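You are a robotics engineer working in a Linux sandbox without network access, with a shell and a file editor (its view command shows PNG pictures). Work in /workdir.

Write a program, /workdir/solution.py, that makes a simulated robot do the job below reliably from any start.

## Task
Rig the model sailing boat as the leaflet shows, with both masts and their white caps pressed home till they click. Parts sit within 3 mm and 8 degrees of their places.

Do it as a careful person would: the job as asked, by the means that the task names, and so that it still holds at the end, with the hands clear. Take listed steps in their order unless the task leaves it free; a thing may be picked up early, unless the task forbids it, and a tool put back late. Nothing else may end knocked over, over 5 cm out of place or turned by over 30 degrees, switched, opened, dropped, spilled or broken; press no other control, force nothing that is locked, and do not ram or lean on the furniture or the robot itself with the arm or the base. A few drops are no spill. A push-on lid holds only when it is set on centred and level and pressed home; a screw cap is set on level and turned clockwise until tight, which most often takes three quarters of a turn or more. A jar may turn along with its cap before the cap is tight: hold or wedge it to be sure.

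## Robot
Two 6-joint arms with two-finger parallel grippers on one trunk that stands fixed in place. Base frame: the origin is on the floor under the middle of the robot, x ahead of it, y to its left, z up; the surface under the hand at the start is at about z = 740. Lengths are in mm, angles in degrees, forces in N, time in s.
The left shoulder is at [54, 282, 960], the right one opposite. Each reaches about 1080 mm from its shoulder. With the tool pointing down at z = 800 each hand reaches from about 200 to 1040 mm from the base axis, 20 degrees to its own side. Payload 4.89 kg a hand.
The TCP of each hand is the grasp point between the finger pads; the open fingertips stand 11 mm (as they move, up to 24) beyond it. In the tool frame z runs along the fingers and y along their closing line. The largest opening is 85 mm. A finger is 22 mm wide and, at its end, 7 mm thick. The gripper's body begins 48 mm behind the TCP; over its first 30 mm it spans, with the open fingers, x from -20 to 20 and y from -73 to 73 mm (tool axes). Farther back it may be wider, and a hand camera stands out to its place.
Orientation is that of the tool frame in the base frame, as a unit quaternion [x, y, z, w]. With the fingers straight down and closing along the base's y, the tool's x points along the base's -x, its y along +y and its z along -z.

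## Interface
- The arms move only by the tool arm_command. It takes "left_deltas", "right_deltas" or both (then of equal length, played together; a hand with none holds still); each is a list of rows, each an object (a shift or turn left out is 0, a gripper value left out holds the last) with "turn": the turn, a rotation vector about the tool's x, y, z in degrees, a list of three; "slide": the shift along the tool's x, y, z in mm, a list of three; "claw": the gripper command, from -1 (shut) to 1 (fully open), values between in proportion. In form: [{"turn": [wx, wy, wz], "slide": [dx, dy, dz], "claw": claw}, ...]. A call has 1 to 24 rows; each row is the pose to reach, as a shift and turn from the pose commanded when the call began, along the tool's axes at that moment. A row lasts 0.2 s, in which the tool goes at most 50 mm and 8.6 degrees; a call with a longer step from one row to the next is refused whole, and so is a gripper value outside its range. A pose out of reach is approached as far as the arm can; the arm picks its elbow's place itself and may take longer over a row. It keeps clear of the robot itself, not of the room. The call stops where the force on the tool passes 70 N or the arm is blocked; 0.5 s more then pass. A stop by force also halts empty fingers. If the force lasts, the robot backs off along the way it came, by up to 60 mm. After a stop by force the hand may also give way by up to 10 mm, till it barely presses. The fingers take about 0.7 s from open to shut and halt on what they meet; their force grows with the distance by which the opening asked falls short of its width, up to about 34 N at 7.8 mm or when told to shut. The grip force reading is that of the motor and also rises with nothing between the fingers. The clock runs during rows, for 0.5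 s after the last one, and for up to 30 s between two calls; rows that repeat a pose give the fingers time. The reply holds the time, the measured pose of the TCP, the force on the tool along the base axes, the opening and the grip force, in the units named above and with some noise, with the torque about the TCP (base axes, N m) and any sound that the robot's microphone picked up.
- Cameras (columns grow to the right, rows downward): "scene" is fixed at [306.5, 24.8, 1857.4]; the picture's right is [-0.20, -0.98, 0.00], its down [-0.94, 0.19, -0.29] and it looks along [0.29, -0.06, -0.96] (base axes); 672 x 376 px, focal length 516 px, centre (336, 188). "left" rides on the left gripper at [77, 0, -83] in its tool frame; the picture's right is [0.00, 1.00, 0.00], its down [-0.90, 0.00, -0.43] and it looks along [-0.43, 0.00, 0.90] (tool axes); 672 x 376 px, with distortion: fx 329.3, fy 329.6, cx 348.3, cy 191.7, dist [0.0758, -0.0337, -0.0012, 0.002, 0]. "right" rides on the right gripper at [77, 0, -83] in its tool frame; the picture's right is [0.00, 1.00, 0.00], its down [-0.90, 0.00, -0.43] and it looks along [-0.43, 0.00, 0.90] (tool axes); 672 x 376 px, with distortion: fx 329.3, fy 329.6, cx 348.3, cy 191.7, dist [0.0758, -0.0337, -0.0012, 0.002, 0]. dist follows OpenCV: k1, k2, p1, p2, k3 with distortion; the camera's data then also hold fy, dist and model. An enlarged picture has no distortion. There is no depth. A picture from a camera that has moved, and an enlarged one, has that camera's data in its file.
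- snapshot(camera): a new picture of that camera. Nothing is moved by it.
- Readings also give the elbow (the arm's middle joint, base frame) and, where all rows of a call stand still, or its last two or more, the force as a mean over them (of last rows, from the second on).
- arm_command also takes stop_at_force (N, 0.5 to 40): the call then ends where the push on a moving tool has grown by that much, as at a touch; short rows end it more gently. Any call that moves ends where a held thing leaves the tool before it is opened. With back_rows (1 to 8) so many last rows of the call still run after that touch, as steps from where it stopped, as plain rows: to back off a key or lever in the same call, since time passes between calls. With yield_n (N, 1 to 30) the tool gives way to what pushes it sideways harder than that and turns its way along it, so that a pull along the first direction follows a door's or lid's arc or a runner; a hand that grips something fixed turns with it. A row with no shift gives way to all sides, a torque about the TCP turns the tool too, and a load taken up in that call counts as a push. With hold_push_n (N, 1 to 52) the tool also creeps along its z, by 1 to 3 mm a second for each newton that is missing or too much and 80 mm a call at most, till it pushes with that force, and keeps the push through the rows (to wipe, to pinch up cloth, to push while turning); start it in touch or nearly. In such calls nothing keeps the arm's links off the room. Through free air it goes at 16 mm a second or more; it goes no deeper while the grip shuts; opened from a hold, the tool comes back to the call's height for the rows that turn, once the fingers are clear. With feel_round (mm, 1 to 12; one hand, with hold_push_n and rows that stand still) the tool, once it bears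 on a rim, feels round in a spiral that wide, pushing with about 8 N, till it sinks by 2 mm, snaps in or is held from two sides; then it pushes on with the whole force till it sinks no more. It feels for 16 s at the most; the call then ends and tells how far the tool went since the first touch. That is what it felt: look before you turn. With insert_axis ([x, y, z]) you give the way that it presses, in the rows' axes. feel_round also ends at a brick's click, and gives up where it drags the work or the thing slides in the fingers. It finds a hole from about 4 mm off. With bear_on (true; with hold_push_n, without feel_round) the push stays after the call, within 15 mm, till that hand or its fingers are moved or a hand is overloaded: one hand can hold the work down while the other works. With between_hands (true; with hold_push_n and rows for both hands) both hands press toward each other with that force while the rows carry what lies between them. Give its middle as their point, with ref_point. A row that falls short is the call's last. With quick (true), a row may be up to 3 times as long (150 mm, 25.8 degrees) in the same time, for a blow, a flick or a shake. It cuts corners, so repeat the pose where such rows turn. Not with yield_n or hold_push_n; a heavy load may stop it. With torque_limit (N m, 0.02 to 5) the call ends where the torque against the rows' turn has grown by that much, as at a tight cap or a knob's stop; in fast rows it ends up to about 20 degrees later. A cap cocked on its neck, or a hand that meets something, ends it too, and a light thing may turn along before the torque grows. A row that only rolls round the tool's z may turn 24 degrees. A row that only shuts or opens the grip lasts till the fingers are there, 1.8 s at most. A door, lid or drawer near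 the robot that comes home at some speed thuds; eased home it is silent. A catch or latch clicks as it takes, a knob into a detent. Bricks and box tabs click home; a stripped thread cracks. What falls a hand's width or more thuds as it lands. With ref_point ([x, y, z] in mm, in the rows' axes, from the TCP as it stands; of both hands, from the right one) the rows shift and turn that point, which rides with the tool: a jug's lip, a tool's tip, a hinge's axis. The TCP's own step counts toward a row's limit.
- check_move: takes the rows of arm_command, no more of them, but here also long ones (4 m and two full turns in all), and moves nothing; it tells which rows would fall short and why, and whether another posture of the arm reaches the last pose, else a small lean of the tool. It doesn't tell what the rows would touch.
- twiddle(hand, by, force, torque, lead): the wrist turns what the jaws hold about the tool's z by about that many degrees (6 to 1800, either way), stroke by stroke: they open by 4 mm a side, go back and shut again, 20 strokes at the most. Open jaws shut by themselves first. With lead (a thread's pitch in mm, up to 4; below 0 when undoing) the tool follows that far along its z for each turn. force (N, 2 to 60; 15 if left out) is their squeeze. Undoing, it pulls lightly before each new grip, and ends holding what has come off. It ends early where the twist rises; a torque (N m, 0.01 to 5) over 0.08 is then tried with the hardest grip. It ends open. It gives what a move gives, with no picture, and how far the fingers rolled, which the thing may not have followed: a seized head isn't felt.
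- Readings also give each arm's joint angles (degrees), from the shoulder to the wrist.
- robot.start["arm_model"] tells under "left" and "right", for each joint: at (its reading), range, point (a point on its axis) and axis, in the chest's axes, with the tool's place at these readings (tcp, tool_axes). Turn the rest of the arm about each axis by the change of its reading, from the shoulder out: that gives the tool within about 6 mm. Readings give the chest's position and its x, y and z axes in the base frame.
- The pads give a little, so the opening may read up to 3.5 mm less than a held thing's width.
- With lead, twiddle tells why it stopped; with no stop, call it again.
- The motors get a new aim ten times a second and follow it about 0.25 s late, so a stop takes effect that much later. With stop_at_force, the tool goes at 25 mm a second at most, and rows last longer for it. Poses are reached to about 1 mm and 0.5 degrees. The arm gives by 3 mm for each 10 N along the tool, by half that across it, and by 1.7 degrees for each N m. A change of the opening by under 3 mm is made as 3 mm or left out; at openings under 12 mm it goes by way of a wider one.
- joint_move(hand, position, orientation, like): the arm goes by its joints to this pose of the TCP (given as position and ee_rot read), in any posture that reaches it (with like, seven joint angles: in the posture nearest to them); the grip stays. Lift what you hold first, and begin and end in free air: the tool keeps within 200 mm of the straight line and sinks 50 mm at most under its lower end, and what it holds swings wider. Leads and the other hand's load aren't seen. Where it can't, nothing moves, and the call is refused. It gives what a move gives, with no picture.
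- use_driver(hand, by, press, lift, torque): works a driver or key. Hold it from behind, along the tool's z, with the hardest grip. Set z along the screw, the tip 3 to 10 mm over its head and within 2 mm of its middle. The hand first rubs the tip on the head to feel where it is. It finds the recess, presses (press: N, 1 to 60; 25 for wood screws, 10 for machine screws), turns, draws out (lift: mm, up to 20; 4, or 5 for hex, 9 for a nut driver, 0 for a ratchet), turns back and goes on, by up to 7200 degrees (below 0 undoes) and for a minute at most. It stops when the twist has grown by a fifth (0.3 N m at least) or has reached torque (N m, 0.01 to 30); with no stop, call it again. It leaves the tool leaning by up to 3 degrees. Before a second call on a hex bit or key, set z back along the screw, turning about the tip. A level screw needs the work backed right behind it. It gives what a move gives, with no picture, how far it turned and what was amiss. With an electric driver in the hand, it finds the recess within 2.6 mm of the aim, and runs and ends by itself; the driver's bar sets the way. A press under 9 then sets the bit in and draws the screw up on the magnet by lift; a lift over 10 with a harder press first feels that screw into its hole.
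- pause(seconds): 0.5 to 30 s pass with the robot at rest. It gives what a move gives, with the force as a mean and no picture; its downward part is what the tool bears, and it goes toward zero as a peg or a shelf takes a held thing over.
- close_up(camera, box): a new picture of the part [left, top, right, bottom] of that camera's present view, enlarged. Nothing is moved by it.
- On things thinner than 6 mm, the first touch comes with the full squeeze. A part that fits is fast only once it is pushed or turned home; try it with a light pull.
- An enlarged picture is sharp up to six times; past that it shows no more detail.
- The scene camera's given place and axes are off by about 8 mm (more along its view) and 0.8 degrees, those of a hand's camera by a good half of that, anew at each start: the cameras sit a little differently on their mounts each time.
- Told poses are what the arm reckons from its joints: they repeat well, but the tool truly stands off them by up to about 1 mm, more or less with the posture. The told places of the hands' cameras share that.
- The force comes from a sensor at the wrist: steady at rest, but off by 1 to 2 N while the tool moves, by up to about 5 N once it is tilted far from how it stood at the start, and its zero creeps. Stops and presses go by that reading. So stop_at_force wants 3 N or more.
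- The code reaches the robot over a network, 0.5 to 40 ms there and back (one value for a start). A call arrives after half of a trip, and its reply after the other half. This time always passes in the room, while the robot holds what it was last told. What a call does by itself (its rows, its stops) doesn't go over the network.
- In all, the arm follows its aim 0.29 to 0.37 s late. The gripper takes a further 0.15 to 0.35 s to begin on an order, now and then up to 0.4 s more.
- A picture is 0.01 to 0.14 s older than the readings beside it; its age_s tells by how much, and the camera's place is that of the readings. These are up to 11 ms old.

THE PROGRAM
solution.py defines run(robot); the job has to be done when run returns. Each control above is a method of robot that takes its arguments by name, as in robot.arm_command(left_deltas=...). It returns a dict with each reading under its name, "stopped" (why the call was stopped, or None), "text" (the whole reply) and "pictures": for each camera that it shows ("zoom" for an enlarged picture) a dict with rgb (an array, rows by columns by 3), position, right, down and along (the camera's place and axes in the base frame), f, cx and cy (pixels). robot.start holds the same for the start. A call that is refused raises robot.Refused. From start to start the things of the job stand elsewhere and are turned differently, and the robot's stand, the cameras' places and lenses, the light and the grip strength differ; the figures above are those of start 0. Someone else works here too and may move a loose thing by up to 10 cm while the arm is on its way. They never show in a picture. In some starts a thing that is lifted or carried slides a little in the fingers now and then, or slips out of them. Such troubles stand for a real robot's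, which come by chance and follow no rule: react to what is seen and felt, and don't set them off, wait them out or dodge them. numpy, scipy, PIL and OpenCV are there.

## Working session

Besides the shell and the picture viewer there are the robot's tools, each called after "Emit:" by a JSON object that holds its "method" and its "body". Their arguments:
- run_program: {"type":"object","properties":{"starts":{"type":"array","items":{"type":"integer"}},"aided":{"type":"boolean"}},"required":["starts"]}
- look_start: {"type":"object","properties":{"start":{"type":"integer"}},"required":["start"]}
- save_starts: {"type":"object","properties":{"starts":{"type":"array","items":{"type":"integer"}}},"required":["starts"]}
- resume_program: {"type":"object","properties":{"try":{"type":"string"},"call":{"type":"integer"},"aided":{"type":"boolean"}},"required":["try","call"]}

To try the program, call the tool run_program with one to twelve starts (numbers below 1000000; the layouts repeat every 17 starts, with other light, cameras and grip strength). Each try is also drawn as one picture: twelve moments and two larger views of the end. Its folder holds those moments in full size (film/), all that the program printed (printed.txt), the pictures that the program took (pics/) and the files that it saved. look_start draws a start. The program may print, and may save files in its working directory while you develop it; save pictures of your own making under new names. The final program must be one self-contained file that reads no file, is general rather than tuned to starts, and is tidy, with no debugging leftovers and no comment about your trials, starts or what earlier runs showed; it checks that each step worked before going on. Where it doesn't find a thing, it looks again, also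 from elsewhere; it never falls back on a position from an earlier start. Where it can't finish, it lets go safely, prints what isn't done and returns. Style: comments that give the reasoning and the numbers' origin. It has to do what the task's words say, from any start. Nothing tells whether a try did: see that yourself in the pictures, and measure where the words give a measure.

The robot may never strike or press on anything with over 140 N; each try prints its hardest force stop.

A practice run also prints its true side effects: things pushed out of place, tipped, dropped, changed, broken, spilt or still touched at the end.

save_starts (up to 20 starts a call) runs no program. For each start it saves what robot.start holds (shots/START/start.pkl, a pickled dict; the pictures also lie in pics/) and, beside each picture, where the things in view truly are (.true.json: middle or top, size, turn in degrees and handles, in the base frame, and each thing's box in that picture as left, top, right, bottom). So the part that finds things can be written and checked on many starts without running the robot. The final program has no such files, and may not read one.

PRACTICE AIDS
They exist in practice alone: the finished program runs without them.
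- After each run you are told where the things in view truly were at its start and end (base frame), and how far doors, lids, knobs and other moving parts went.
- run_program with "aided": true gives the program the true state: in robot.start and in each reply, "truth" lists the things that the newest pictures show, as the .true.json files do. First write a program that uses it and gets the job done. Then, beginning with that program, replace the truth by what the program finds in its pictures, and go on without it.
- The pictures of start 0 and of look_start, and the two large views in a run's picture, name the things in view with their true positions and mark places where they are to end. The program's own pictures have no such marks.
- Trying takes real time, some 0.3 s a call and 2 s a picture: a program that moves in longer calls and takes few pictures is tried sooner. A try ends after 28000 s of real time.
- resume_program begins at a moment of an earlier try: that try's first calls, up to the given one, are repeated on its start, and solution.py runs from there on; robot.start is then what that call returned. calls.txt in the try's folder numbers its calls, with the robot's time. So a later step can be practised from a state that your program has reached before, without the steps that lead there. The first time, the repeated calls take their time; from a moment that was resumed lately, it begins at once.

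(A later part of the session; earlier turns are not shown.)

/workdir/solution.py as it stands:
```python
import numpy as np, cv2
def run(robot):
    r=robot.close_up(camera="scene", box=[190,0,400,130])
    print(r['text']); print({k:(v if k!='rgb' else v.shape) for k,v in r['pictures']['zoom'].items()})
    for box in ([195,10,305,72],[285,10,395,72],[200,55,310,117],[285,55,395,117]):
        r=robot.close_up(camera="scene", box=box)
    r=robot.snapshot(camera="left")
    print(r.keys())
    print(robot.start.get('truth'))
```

Emit:
{"method": "run_program", "body": {"starts": [1], "aided": true}}

```text
start 1: the program ran to its end; ended at 0 s after 6 calls; force stops 0; side effects: none; picture: runs/003_start1/film.png
truly, at the start (base frame, mm): model boat hull middle [908.0, -16.0, 790.0], turned 94.0 degrees; hiking pole middle [751.0, -453.0, 763.0], turned 88.0 degrees; hiking pole middle [733.0, -418.0, 763.0], turned 90.0 degrees; hiking pole middle [733.0, -386.0, 763.0], turned 90.0 degrees; hiking pole middle [733.0, -354.0, 763.0], turned 90.0 degrees; hiking pole middle [733.0, -322.0, 763.0], turned 90.0 degrees; hiking pole middle [733.0, -290.0, 763.0], turned 90.0 degrees; thwart middle [687.0, -200.0, 761.0], turned 89.0 degrees; thwart middle [685.0, -145.0, 761.0], turned 90.0 degrees; thwart middle [685.0, -89.0, 761.0], turned 90.0 degrees; water keg middle [780.0, -146.0, 758.0], turned 173.0 degrees; water keg middle [763.0, 247.0, 758.0], turned -26.0 degrees; name board middle [685.0, 115.0, 764.0], turned 90.0 degrees; steering oar middle [930.0, 334.0, 782.0], turned 90.0 degrees; mainsail middle [595.0, 287.0, 746.0], turned -38.0 degrees; foresail middle [732.0, 414.0, 776.0], turned -171.0 degrees
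truly, at the end (base frame, mm): model boat hull middle [908.0, -16.0, 790.0], turned 94.0 degrees; hiking pole middle [751.0, -453.0, 763.0], turned 88.0 degrees; hiking pole middle [733.0, -418.0, 763.0], turned 90.0 degrees; hiking pole middle [733.0, -386.0, 763.0], turned 90.0 degrees; hiking pole middle [733.0, -354.0, 763.0], turned 90.0 degrees; hiking pole middle [733.0, -322.0, 763.0], turned 90.0 degrees; hiking pole middle [733.0, -290.0, 763.0], turned 90.0 degrees; thwart middle [687.0, -200.0, 761.0], turned 89.0 degrees; thwart middle [685.0, -145.0, 761.0], turned 90.0 degrees; thwart middle [685.0, -89.0, 761.0], turned 90.0 degrees; water keg middle [780.0, -146.0, 758.0], turned 173.0 degrees; water keg middle [763.0, 247.0, 758.0], turned -26.0 degrees; name board middle [685.0, 115.0, 764.0], turned 90.0 degrees; steering oar middle [930.0, 334.0, 782.0], turned 90.0 degrees; mainsail middle [595.0, 287.0, 746.0], turned -38.0 degrees; foresail middle [732.0, 414.0, 776.0], turned -171.0 degrees
0.0281, 0.9996, 0.    ]), 'down': array([ 0.9668, -0.0272, -0.2541]), 'along': array([-0.254 ,  0.0071, -0.9672]), 'f': 1301.7, 'cx': 454.6, 'cy': 543.8, 'age_s': 0.037, 'rgb': (376, 672, 3)}
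dict_keys(['stopped', 'text', 'taken', 'truth', 'pictures'])
[{'name': 'model boat hull', 'centre': [908.0, -16.0, 790.0], 'size': [484.0, 150.0, 101.0], 'yaw': 94.0, 'tilt': 0, 'foot_top_z': [740.0, 841.0]}, {'name': 'hiking pole', 'centre': [751.0, -453.0, 763.0], 'size': [18.0, 157.0, 11.0], 'yaw': 88.0, 'tilt': 0, 'foot_top_z': [758.0, 769.0]}, {'name': 'hiking pole', 'centre': [733.0, -418.0, 763.0], 'size': [18.0, 157.0, 11.0], 'yaw': 90.0, 'tilt': 0, 'foot_top_z': [758.0, 769.0]}, {'name': 'hiking pole', 'centre': [733.0, -386.0, 763.0], 'size': [18.0, 157.0, 11.0], 'yaw': 90.0, 'tilt': 0, 'foot_top_z': [758.0, 769.0]}, {'name': 'hiking pole', 'centre': [733.0, -354.0, 763.0], 'size': [18.0, 157.0, 11.0], 'yaw': 90.0, 'tilt': 0, 'foot_top_z': [758.0, 769.0]}, {'name': 'hiking pole', 'centre': [733.0, -322.0, 763.0], 'size': [18.0, 157.0, 11.0], 'yaw': 90.0, 'tilt': 0, 'foot_top_z': [758.0, 769.0]}, {'name': 'hiking pole', 'centre': [733.0, -290.0, 763.0], 'size': [18.0, 157.0, 11.0], 'yaw': 90.0, 'tilt': 0, 'foot_top_z': [758.0, 769.0]}, {'name': 'thwart', 'centre': [687.0, -200.0, 761.0], 'size': [26.0, 69.0, 7.0], 'yaw': 89.0, 'tilt': 0, 'foot_top_z': [758.0, 765.0]}, {'name': 'thwart', 'centre': [685.0, -145.0, 761.0], 'size': [26.0, 99.0, 7.0], 'yaw': 90.0, 'tilt': 0, 'foot_top_z': [758.0, 765.0]}, {'name': 'thwart', 'centre': [685.0, -89.0, 761.0], 'size': [26.0, 77.0, 7.0], 'yaw': 90.0, 'tilt': 0, 'foot_top_z': [758.0, 765.0]}, {'name': 'water keg', 'centre': [780.0, -146.0, 758.0], 'size': [22.0, 22.0, 36.0], 'yaw': 173.0, 'tilt': 0, 'foot_top_z': [740.0, 776.0]}, {'name': 'water keg', 'centre': [763.0, 247.0, 758.0], 'size': [22.0, 22.0, 36.0], 'yaw': -26.0, 'tilt': 0, 'foot_top_z': [740.0, 776.0]}, {'name': 'name board', 'centre': [685.0, 115.0, 764.0], 'size':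 [110.0, 6.0, 32.0], 'yaw': 90.0, 'tilt': 0, 'foot_top_z': [748.0, 780.0]}, {'name': 'steering oar', 'centre': [930.0, 334.0, 782.0], 'size': [157.0, 16.0, 64.0], 'yaw': 90.0, 'tilt': 2, 'foot_top_z': [748.0, 817.0]}, {'name': 'mainsail', 'centre': [595.0, 287.0, 746.0], 'size': [134.0, 85.0, 204.0], 'yaw': -38.0, 'tilt': 91, 'foot_top_z': [675.0, 817.0]}, {'name': 'foresail', 'centre': [732.0, 414.0, 776.0], 'size': [91.0, 60.0, 174.0], 'yaw': -171.0, 'tilt': 115, 'foot_top_z': [697.0, 855.0]}]
```

```bash
cd /workdir; ls runs/003_start1 runs/003_start1/pics; cat runs/003_start1/calls.txt; head -c 1500 runs/003_start1/printed.txt; python3 -c "
import cv2,glob,numpy as np
f=sorted(glob.glob('runs/003_start1/pics/*zoom.png'));print(f)
a=[cv2.imread(x) for x in f]
print([x.shape for x in a])
a=[cv2.resize(x,(1000,560),interpolation=cv2.INTER_CUBIC) for x in a[1:]]
cv2.imwrite('/tmp/l.png',np.vstack([np.hstack(a[:2]),np.hstack(a[2:])]))"
```

```text
runs/003_start1:
calls.txt
film
film.png
pics
printed.txt
solution.py

runs/003_start1/pics:
000_left.json
000_left.png
000_right.json
000_right.png
000_scene.json
000_scene.png
001_zoom.json
001_zoom.png
002_zoom.json
002_zoom.png
003_zoom.json
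003_zoom.png
004_zoom.json
004_zoom.png
005_zoom.json
005_zoom.png
006_left.json
006_left.png
1 0.0 s close_up
2 0.1 s close_up
3 0.1 s close_up
4 0.1 s close_up
5 0.1 s close_up
6 0.1 s snapshot
2.89 times; it has an f, cx and cy of its own
{'position': array([1104. ,   20.5, 1862.9]), 'right': array([0.0281, 0.9996, 0.    ]), 'down': array([ 0.9668, -0.0272, -0.2541]), 'along': array([-0.254 ,  0.0071, -0.9672]), 'f': 1301.7, 'cx': 454.6, 'cy': 543.8, 'age_s': 0.037, 'rgb': (376, 672, 3)}
dict_keys(['stopped', 'text', 'taken', 'truth', 'pictures'])
[{'name': 'model boat hull', 'centre': [908.0, -16.0, 790.0], 'size': [484.0, 150.0, 101.0], 'yaw': 94.0, 'tilt': 0, 'foot_top_z': [740.0, 841.0]}, {'name': 'hiking pole', 'centre': [751.0, -453.0, 763.0], 'size': [18.0, 157.0, 11.0], 'yaw': 88.0, 'tilt': 0, 'foot_top_z': [758.0, 769.0]}, {'name': 'hiking pole', 'centre': [733.0, -418.0, 763.0], 'size': [18.0, 157.0, 11.0], 'yaw': 90.0, 'tilt': 0, 'foot_top_z': [758.0, 769.0]}, {'name': 'hiking pole', 'centre': [733.0, -386.0, 763.0], 'size': [18.0, 157.0, 11.0], 'yaw': 90.0, 'tilt': 0, 'foot_top_z': [758.0, 769.0]}, {'name': 'hiking pole', 'centre': [733.0, -354.0, 763.0], 'size': [18.0, 157.0, 11.0], 'yaw': 90.0, 'tilt': 0, 'foot_top_z': [758.0, 769.0]}, {'name': 'hiking pole', 'centre': [733.0, -322.0, 763.0], 'size': [18.0, 157.0, 11.0], 'yaw': 90.0, 'tilt': 0, 'foot_top_z': [758.0, 769.0]}, {'name': 'hiking pole', 'centre': [733.0, -290.0, 763.0], 'size': [18.0, 157.0, 11.0], 'yaw': 90.0, 'tilt': 0, 'foot_top_z': [758.0, 769.0]}, {'name': 'thwart', 'centre': [687.0, -200.0, 761.0], 'size': [26.0, 69.0, 7.0], 'yaw': 89.0, 'tilt': 0, 'foot_top_z': [758.0, 765.0]}, {'na['runs/003_start1/pics/001_zoom.png', 'runs/003_start1/pics/002_zoom.png', 'runs/003_start1/pics/003_zoom.png',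 'runs/003_start1/pics/004_zoom.png', 'runs/003_start1/pics/005_zoom.png']
[(376, 672, 3), (376, 672, 3), (376, 672, 3), (376, 672, 3), (376, 672, 3)]
```

View /tmp/l.png

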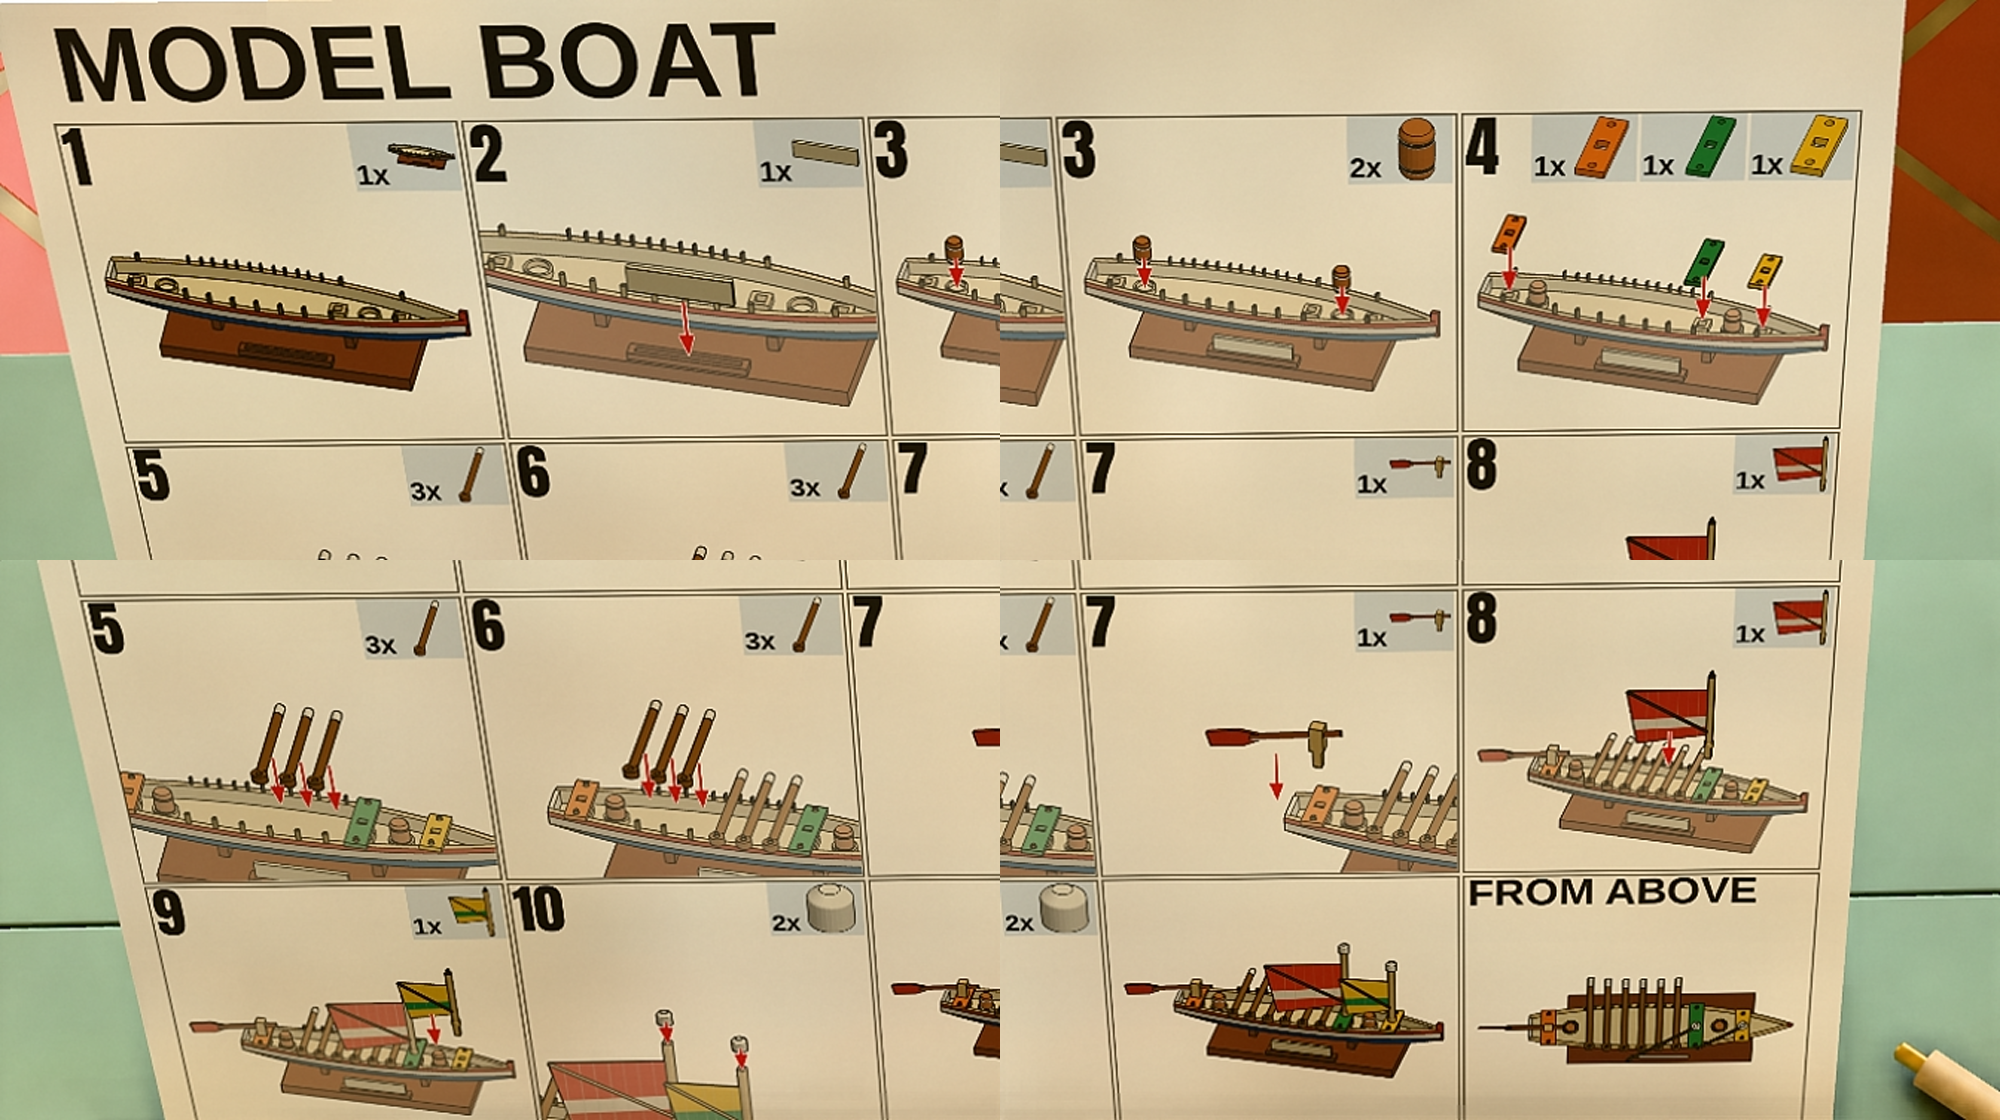

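View /workdir/runs/003_start1/film.png

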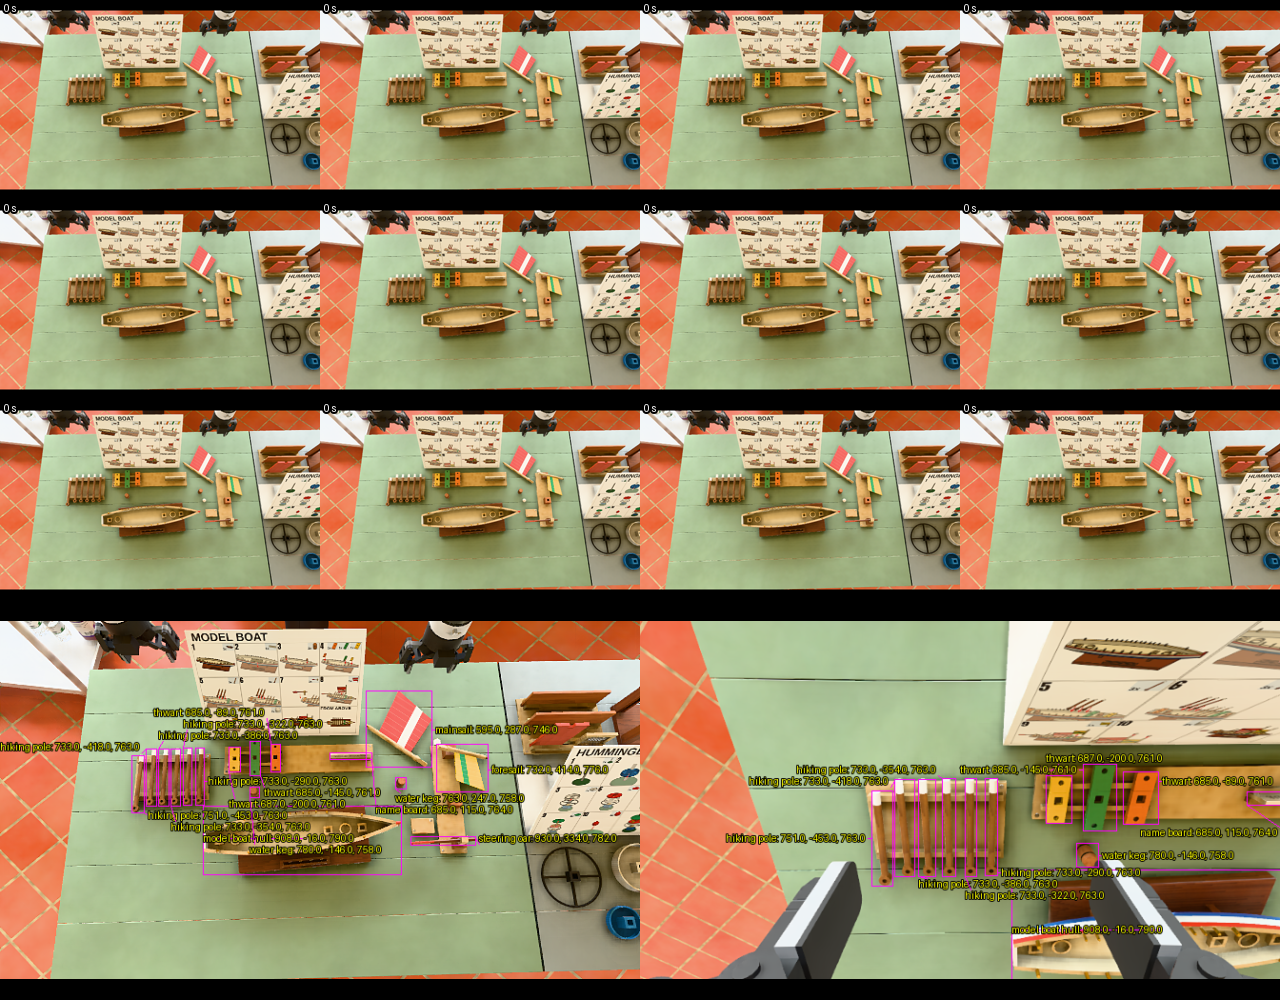

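```bash
mkdir -p /workdir/dev; cd /workdir/dev; cat > base0.py <<'E'
import numpy as np, cv2, pickle, time
from scipy.spatial.transform import Rotation as Rot
def rz(a): return Rot.from_euler('z',a,degrees=True).as_matrix()
def rot(ax,a): ax=np.asarray(ax,float); return Rot.from_rotvec(ax/np.linalg.norm(ax)*a,degrees=True).as_matrix()
DOWN=np.diag([-1.,1,-1])
class Arm:
    def __init__(s,robot,side):
        s.r=robot; s.side=side; s.take(robot.start)
    def take(s,r):
        if s.side+'_position' in r:
            s.p=np.array(r[s.side+'_position'],float); s.R=Rot.from_quat(r[s.side+'_ee_rot']).as_matrix(); s.last=r
    def go(s,p=None,R=None,claw=None,step=45,hold=0,**kw):
        p=s.p if p is None else np.asarray(p,float); R=s.R if R is None else R
        while True:
            d=s.R.T@(p-s.p); w=Rot.from_matrix(s.R.T@R).as_rotvec(degrees=True)
            n=int(max(1,np.ceil(np.linalg.norm(d)/step),np.ceil(np.linalg.norm(w)/8.4)))
            m=min(n,24-hold)
            rows=[dict(slide=list(d*(i+1)/n),turn=list(w*(i+1)/n)) for i in range(m)]
            rows+= [dict(rows[-1]) for _ in range(hold)]
            if claw is not None:
                for x in rows: x['claw']=claw
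            r=s.r.arm_command(**{s.side+'_deltas':rows},**kw); s.take(r)
            if m==n or r['stopped']: return r
    def aim(s,target,dist,yaw=0,tilt=0):
        # put camera's axis through target; tilt = lean of camera axis from vertical
        R=rz(yaw)@rot([0,1,0],25.5-tilt)@DOWN
        al=R@np.array([-0.4305,0,0.9026])
        p=np.asarray(target,float)-al*dist-R@np.array([77,0,-83.])
        return s.go(p,R)
    def zoom(s,k,cx=348,cy=192):
        w,h=336/k,188/k
        return s.r.close_up(camera=s.side,box=[int(cx-w),int(cy-h),int(cx+w),int(cy+h)])
E
cat > e1.py <<'E'
def run(robot):
    L=Arm(robot,'left'); Rr=Arm(robot,'right')
    t=time.time(); r=Rr.go([450,-450,1150]); print(time.time()-t); print(r['text']); print(r.keys(), r.get('pictures',{}).keys())
    # start 6: hull at 531,17
    for y in (200,120,40,-40,-120,-180):
        t=time.time(); r=L.aim([531,y,825],230); print(time.time()-t, r['stopped'], L.p)
        t=time.time(); L.zoom(3); print(time.time()-t)
    for y in (150,17,-120):
        L.aim([531,y,800],260,tilt=50); L.zoom(2.5)
    L.aim([531,17,825],420); L.zoom(1.5)
E
cat base0.py e1.py > ../solution.py
```

```text
(no output)
```

Emit:
{"method": "run_program", "body": {"starts": [6]}}

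```text
start 6: the program ran to its end; ended at 16 s after 21 calls; force stops 0; side effects: none; picture: runs/004_start6/film.png
truly, at the start (base frame, mm): model boat hull middle [531.0, 17.0, 790.0], turned -90.0 degrees; hiking pole middle [716.0, 400.0, 763.0], turned -90.0 degrees; hiking pole middle [716.0, 368.0, 763.0], turned -90.0 degrees; hiking pole middle [716.0, 336.0, 763.0], turned -90.0 degrees; hiking pole middle [716.0, 304.0, 763.0], turned -90.0 degrees; hiking pole middle [716.0, 272.0, 763.0], turned -90.0 degrees; hiking pole middle [702.0, 236.0, 763.0], turned -87.0 degrees; thwart middle [765.0, 151.0, 761.0], turned -90.0 degrees; thwart middle [765.0, 95.0, 761.0], turned -90.0 degrees; thwart middle [766.0, 38.0, 761.0], turned -91.0 degrees; water keg middle [667.0, -7.0, 758.0], turned -11.0 degrees; water keg middle [669.0, -73.0, 758.0], turned 162.0 degrees; name board middle [765.0, -165.0, 764.0], turned -90.0 degrees; steering oar middle [520.0, -384.0, 782.0], turned -90.0 degrees; mainsail middle [734.0, -373.0, 851.0], turned -90.0 degrees; foresail middle [606.0, -395.0, 837.0], turned -90.0 degrees
truly, at the end (base frame, mm): model boat hull middle [531.0, 17.0, 790.0], turned -90.0 degrees; hiking pole middle [716.0, 400.0, 763.0], turned -90.0 degrees; hiking pole middle [716.0, 368.0, 763.0], turned -90.0 degrees; hiking pole middle [716.0, 336.0, 763.0], turned -90.0 degrees; hiking pole middle [716.0, 304.0, 763.0], turned -90.0 degrees; hiking pole middle [716.0, 272.0, 763.0], turned -90.0 degrees; hiking pole middle [702.0, 236.0, 763.0], turned -87.0 degrees; thwart middle [765.0, 151.0, 761.0], turned -90.0 degrees; thwart middle [765.0, 95.0, 761.0], turned -90.0 degrees; thwart middle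 [766.0, 38.0, 761.0], turned -91.0 degrees; water keg middle [667.0, -7.0, 758.0], turned -11.0 degrees; water keg middle [669.0, -73.0, 758.0], turned 162.0 degrees; name board middle [765.0, -165.0, 764.0], turned -90.0 degrees; steering oar middle [520.0, -384.0, 782.0], turned -90.0 degrees; mainsail middle [734.0, -373.0, 851.0], turned -90.0 degrees; foresail middle [606.0, -395.0, 837.0], turned -90.0 degrees
1.5504891872406006
time_s: 2.1
left_position: [531.3, 179.1, 1078.4]
left_ee_rot: [0.0, 1.0, 0.0, -0.001]
left_contact_force: [0.0, 0.3, 1.1]
left_ft_torque: [-0.06, -0.02, 0.0]
left_opening: 85.3
left_finger_force: 0.1
left_joint angles: [12.4, 3.5, 0.0, 95.9, 99.3, 90.0, 12.4]
left_elbow: [84.0, 408.1, 1383.9]
right_position: [449.5, -449.8, 1149.6]
right_ee_rot: [0.0, 1.0, 0.001, 0.002]
right_contact_force: [-1.0, -0.5, -0.1]
right_ft_torque: [0.08, -0.13, -0.01]
right_opening: 85.3
right_finger_force: 0.0
right_joint angles: [-24.5, -17.1, 0.0, 103.4, 86.4, 89.8, -24.5]
right_elbow: [-50.9, -361.9, 1366.0]
right joints allow a turn about the tool's z of: [200.0, -150.0]
chest position: [-0.1, 0.0, 959.9]
chest axes: [[1.0, -0.0001, 0.0], [0.0001, 1.0, 0.0], [0.0, 0.0, 1.0]]
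dict_keys(['stopped', 'text', 'time_s', 'left_position', 'left_ee_rot', 'left_contact_force', 'left_ft_torque', 'left_opening', 'left_finger_force', 'left_joint angles', 'left_elbow', 'right_position', 'right_ee_rot', 'right_contact_force', 'right_ft_torque', 'right_opening', 'right_finger_force', 'right_joint angles', 'right_elbow', "right joints allow a turn about the tool's z of", 'chest position', 'chest axes', 'pictures']) dict_keys([])
1.0932426452636719 None [565.2 199.5 946.8]
1.2053239345550537
0.9174926280975342 None [564.5 120.3 947. ]
0.7431001663208008
0.8888485431671143 None [564.4  40.  946.9]
0.9507768154144287
0.9317476749420166 None [565.2 -40.7 948.2]
0.8132641315460205
0.7879319190979004 None [ 565.2 -119.1  946.9]
0.7770130634307861
0.8610060214996338 None [ 564.  -180.5  947.1]
0.8545944690704346
```

```bash
cd /workdir; ls runs/004_start6/pics; cat runs/004_start6/pics/003_zoom.json; cat > dev/mont.py <<'E'
import sys,cv2,glob,numpy as np
# usage: mont.py out cols scale files...
out=sys.argv[1]; cols=int(sys.argv[2]); sc=float(sys.argv[3]); fs=sys.argv[4:]
a=[]
for f in fs:
    im=cv2.imread(f); im=cv2.resize(im,None,fx=sc,fy=sc,interpolation=cv2.INTER_CUBIC if sc>1 else cv2.INTER_AREA)
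    if a and im.shape!=a[0].shape: im=cv2.resize(im,a[0].shape[1::-1])
    cv2.putText(im,f.split('/')[-1][:-4],(4,14),0,0.5,(255,0,255),1); a.append(im)
while len(a)%cols: a.append(a[0]*0)
cv2.imwrite(out,np.vstack([np.hstack(a[i:i+cols]) for i in range(0,len(a),cols)]))
E
python3 dev/mont.py /tmp/m.png 2 1 runs/004_start6/pics/*zoom.png
```

```text
000_left.json
000_left.png
000_right.json
000_right.png
000_scene.json
000_scene.png
003_zoom.json
003_zoom.png
005_zoom.json
005_zoom.png
008_zoom.json
008_zoom.png
010_zoom.json
010_zoom.png
012_zoom.json
012_zoom.png
014_zoom.json
014_zoom.png
017_zoom.json
017_zoom.png
019_zoom.json
019_zoom.png
021_zoom.json
021_zoom.png
024_zoom.json
024_zoom.png
{"position": [533.3, 198.8, 1055.3], "right": [0.0018, 1.0, 0.0012], "down": [1.0, -0.0018, 0.0022], "along": [0.0023, 0.0012, -1.0], "f": 996.1, "cx": 337.5, "cy": 189.1, "age_s": 0.039}
```

View /tmp/m.png

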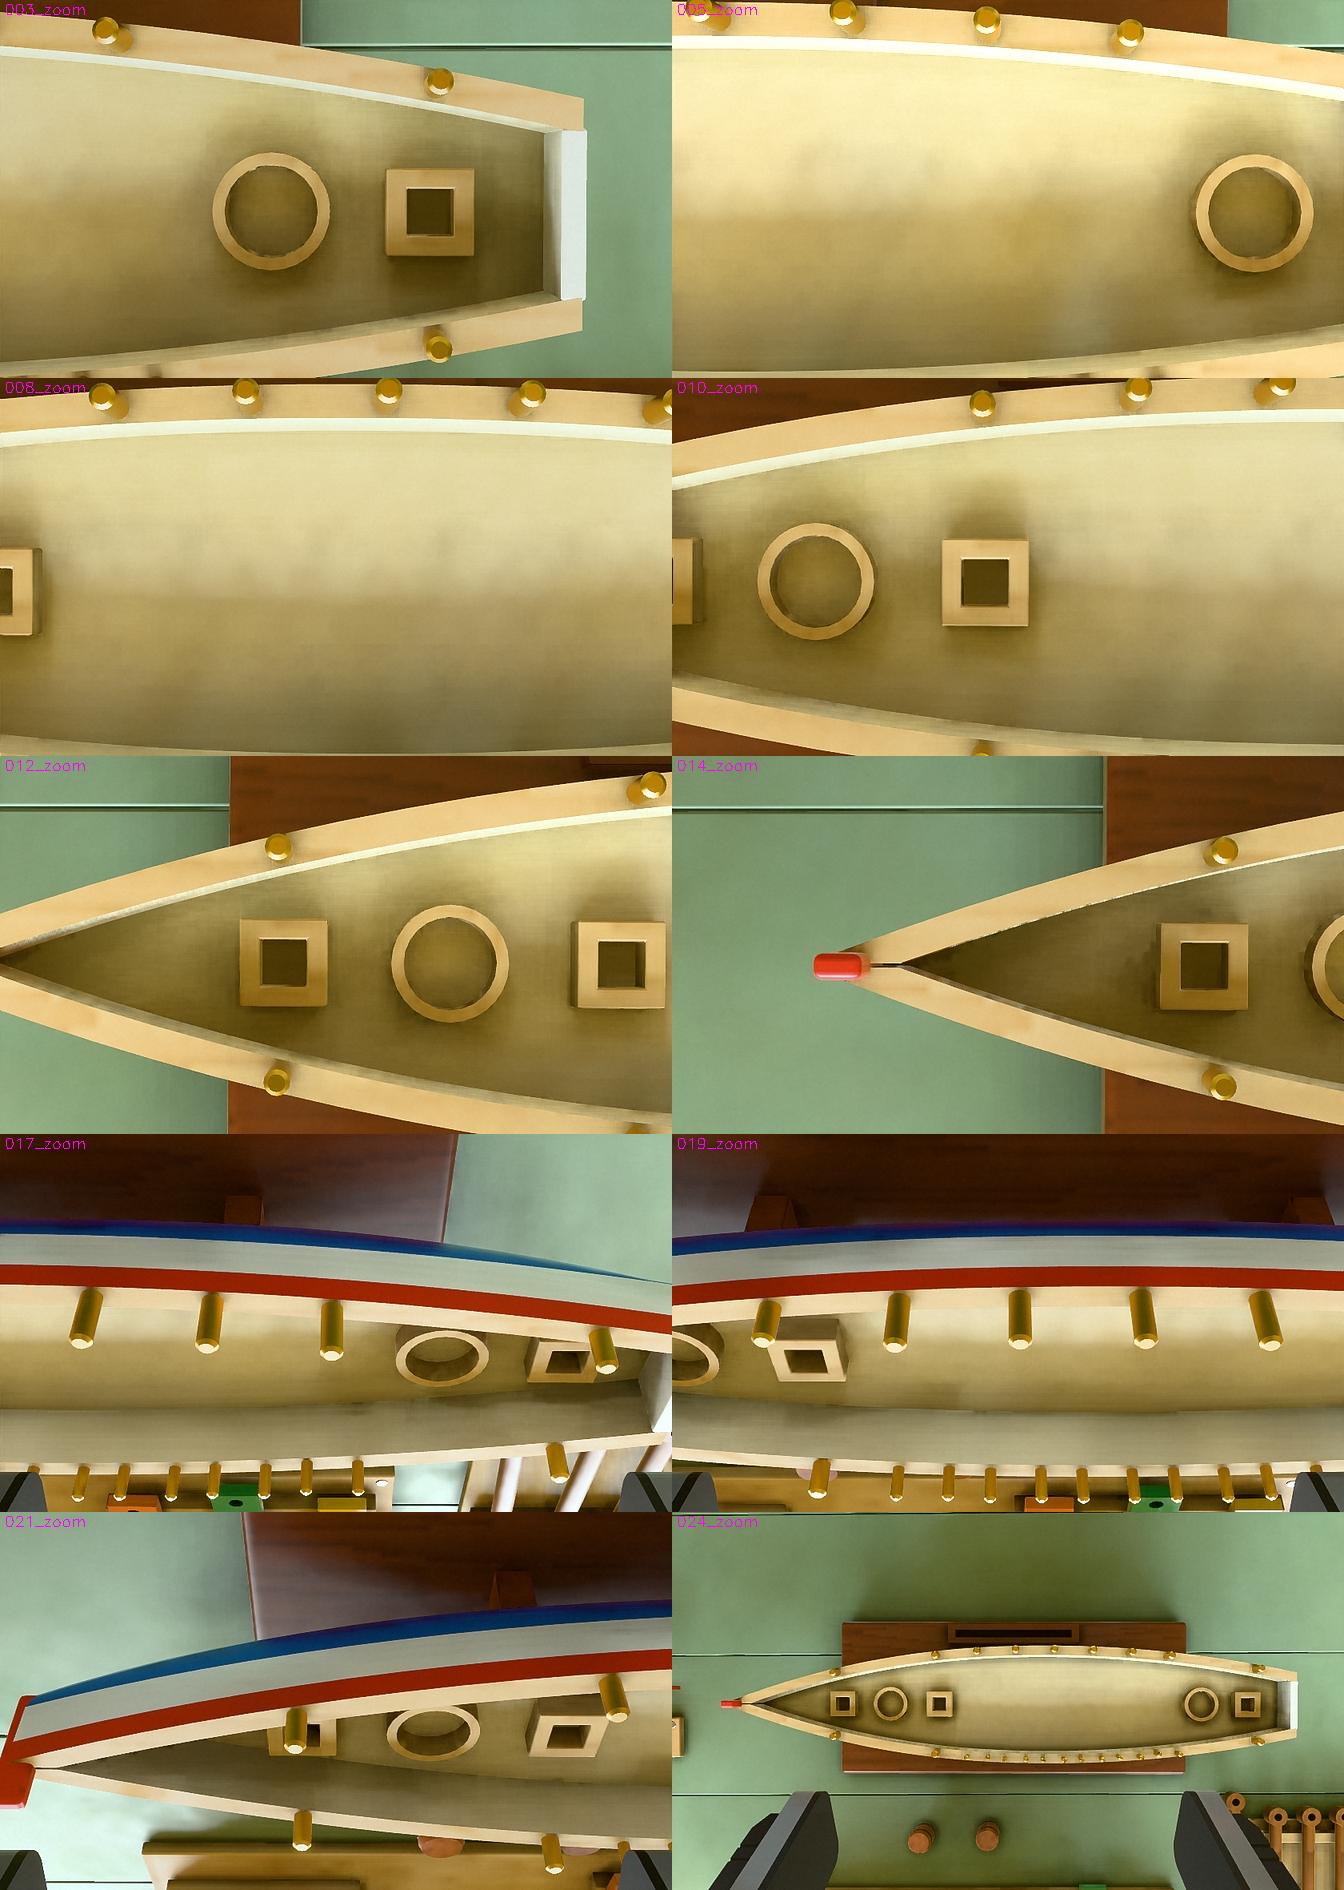

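```bash
cd /workdir/dev; cat > e2.py <<'E'
def run(robot):
    L=Arm(robot,'left'); Rr=Arm(robot,'right')
    Rr.go([450,-450,1150])
    def v(A,t,d,yaw,tilt,k):
        r=A.aim(t,d,yaw,tilt); A.zoom(k); print(t,d,yaw,tilt,k,r['stopped'],A.p)
    # hull from several sides
    for y in (130,-100):
        v(L,[531,y,820],260,0,0,2)
        v(L,[531,y,820],260,0,40,2)
    v(L,[531,17,820],300,90,25,1.5)
    v(L,[531,60,820],300,160,15,1.5)
    v(L,[531,60,820],300,90,0,1.5)
    v(L,[531,17,820],300,-90,25,1.5)
    v(L,[470,17,760],260,0,0,3)
    v(L,[470,17,760],260,0,45,3)
    # thwarts, poles
    v(L,[765,95,760],260,0,0,3)
    v(L,[765,95,760],300,0,35,4)
    v(L,[716,320,760],280,0,0,2.2)
    v(L,[660,320,760],260,0,0,5)
    v(L,[660,320,760],260,0,50,4)
    v(L,[716,380,760],260,-90,50,3)
    v(L,[667,-40,760],260,0,0,5)
    v(L,[667,-40,760],300,0,40,6)
    L.go([500,400,1100],DOWN)
    v(Rr,[765,-165,765],300,0,0,4)
    v(Rr,[765,-165,765],300,0,45,4)
    Rr.go([450,-300,1100],DOWN)
    v(Rr,[520,-384,790],330,0,0,3)
    v(Rr,[520,-384,790],300,0,60,3)
    v(Rr,[340,-400,750],260,0,0,2)
    v(Rr,[340,-400,750],260,0,50,2)
    Rr.go([450,-300,1150],DOWN)
    v(Rr,[650,-400,800],420,0,0,1.8)
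    v(Rr,[650,-400,850],420,0,45,1.8)
    v(Rr,[650,-400,850],420,-60,45,1.8)
E
cat base0.py e2.py > ../solution.py
```

```text
(no output)
```

Emit:
{"method": "run_program", "body": {"starts": [6]}}

```text
start 6: the program ran to its end; ended at 70 s after 58 calls; force stops 0; side effects: none; picture: runs/005_start6/film.png
truly, at the start (base frame, mm): model boat hull middle [531.0, 17.0, 790.0], turned -90.0 degrees; hiking pole middle [716.0, 400.0, 763.0], turned -90.0 degrees; hiking pole middle [716.0, 368.0, 763.0], turned -90.0 degrees; hiking pole middle [716.0, 336.0, 763.0], turned -90.0 degrees; hiking pole middle [716.0, 304.0, 763.0], turned -90.0 degrees; hiking pole middle [716.0, 272.0, 763.0], turned -90.0 degrees; hiking pole middle [702.0, 236.0, 763.0], turned -87.0 degrees; thwart middle [765.0, 151.0, 761.0], turned -90.0 degrees; thwart middle [765.0, 95.0, 761.0], turned -90.0 degrees; thwart middle [766.0, 38.0, 761.0], turned -91.0 degrees; water keg middle [667.0, -7.0, 758.0], turned -11.0 degrees; water keg middle [669.0, -73.0, 758.0], turned 162.0 degrees; name board middle [765.0, -165.0, 764.0], turned -90.0 degrees; steering oar middle [520.0, -384.0, 782.0], turned -90.0 degrees; mainsail middle [734.0, -373.0, 851.0], turned -90.0 degrees; foresail middle [606.0, -395.0, 837.0], turned -90.0 degrees
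truly, at the end (base frame, mm): model boat hull middle [531.0, 17.0, 790.0], turned -90.0 degrees; hiking pole middle [716.0, 400.0, 763.0], turned -90.0 degrees; hiking pole middle [716.0, 368.0, 763.0], turned -90.0 degrees; hiking pole middle [716.0, 336.0, 763.0], turned -90.0 degrees; hiking pole middle [716.0, 304.0, 763.0], turned -90.0 degrees; hiking pole middle [716.0, 272.0, 763.0], turned -90.0 degrees; hiking pole middle [702.0, 236.0, 763.0], turned -87.0 degrees; thwart middle [765.0, 151.0, 761.0], turned -90.0 degrees; thwart middle [765.0, 95.0, 761.0], turned -90.0 degrees; thwart middle [766.0, 38.0, 761.0], turned -91.0 degrees; water keg middle [667.0, -7.0, 758.0], turned -11.0 degrees; water keg middle [669.0, -73.0, 758.0], turned 162.0 degrees; name board middle [765.0, -165.0, 764.0], turned -90.0 degrees; steering oar middle [520.0, -384.0, 782.0], turned -90.0 degrees; mainsail middle [734.0, -373.0, 851.0], turned -90.0 degrees; foresail middle [606.0, -395.0, 837.0], turned -90.0 degrees
[531, 130, 820] 260 0 0 2 None [565.1 129.6 972.1]
[531, 130, 820] 260 0 40 2 None [458.8 130.1 957.2]
[531, -100, 820] 260 0 0 2 None [ 564.4 -100.3  972. ]
[531, -100, 820] 260 0 40 2 None [459.4 -99.8 957.9]
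[531, 17, 820] 300 90 25 1.5 None [ 530.3  -33.9 1008.9]
[531, 60, 820] 300 160 15 1.5 None [ 546.4   45.9 1013.7]
[531, 60, 820] 300 90 0 1.5 None [ 531.5   93.6 1012.5]
[531, 17, 820] 300 -90 25 1.5 None [ 531.3   84.9 1011.1]
[470, 17, 760] 260 0 0 3 None [503.4  16.6 911.5]
[470, 17, 760] 260 0 45 3 None [386.6  17.4 891. ]
[765, 95, 760] 260 0 0 3 None [790.7  95.1 911.8]
[765, 95, 760] 300 0 35 4 None [681.6  95.5 937.1]
[716, 320, 760] 280 0 0 2.2 None [748.7 319.7 932.6]
[660, 320, 760] 260 0 0 5 None [694.  319.7 911.6]
[660, 320, 760] 260 0 50 4 None [565.8 320.3 884.6]
[716, 380, 760] 260 -90 50 3 None [716.2 474.6 882.3]
[667, -40, 760] 260 0 0 5 None [701.6 -40.2 912.2]
[667, -40, 760] 300 0 40 6 None [569.6 -38.7 928.4]
[765, -165, 765] 300 0 0 4 None [ 795.1 -167.8  955.8]
[765, -165, 765] 300 0 45 4 None [ 652.8 -165.4  925.2]
[520, -384, 790] 330 0 0 3 None [ 552.7 -385.1 1011.3]
[520, -384, 790] 300 0 60 3 None [ 389.2 -384.   924.3]
[340, -400, 750] 260 0 0 2 None [ 373.9 -399.7  901.9]
[340, -400, 750] 260 0 50 2 None [ 290.3 -400.2  883.3]
[650, -400, 800] 420 0 0 1.8 None [ 683.8 -400.5 1111. ]
[650, -400, 850] 420 0 45 1.8 None [ 453.5 -399.3 1094.7]
[650, -400, 850] 420 -60 45 1.8 None [ 551.7 -229.7 1094. ]
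```

```bash
cd /workdir; F=(runs/005_start6/pics/*zoom.png); python3 dev/mont.py /tmp/m.png 2 1 ${F[@]:8:10}; python3 dev/mont.py /tmp/m2.png 2 1 ${F[@]:18:10}
```

```text
(no output)
```

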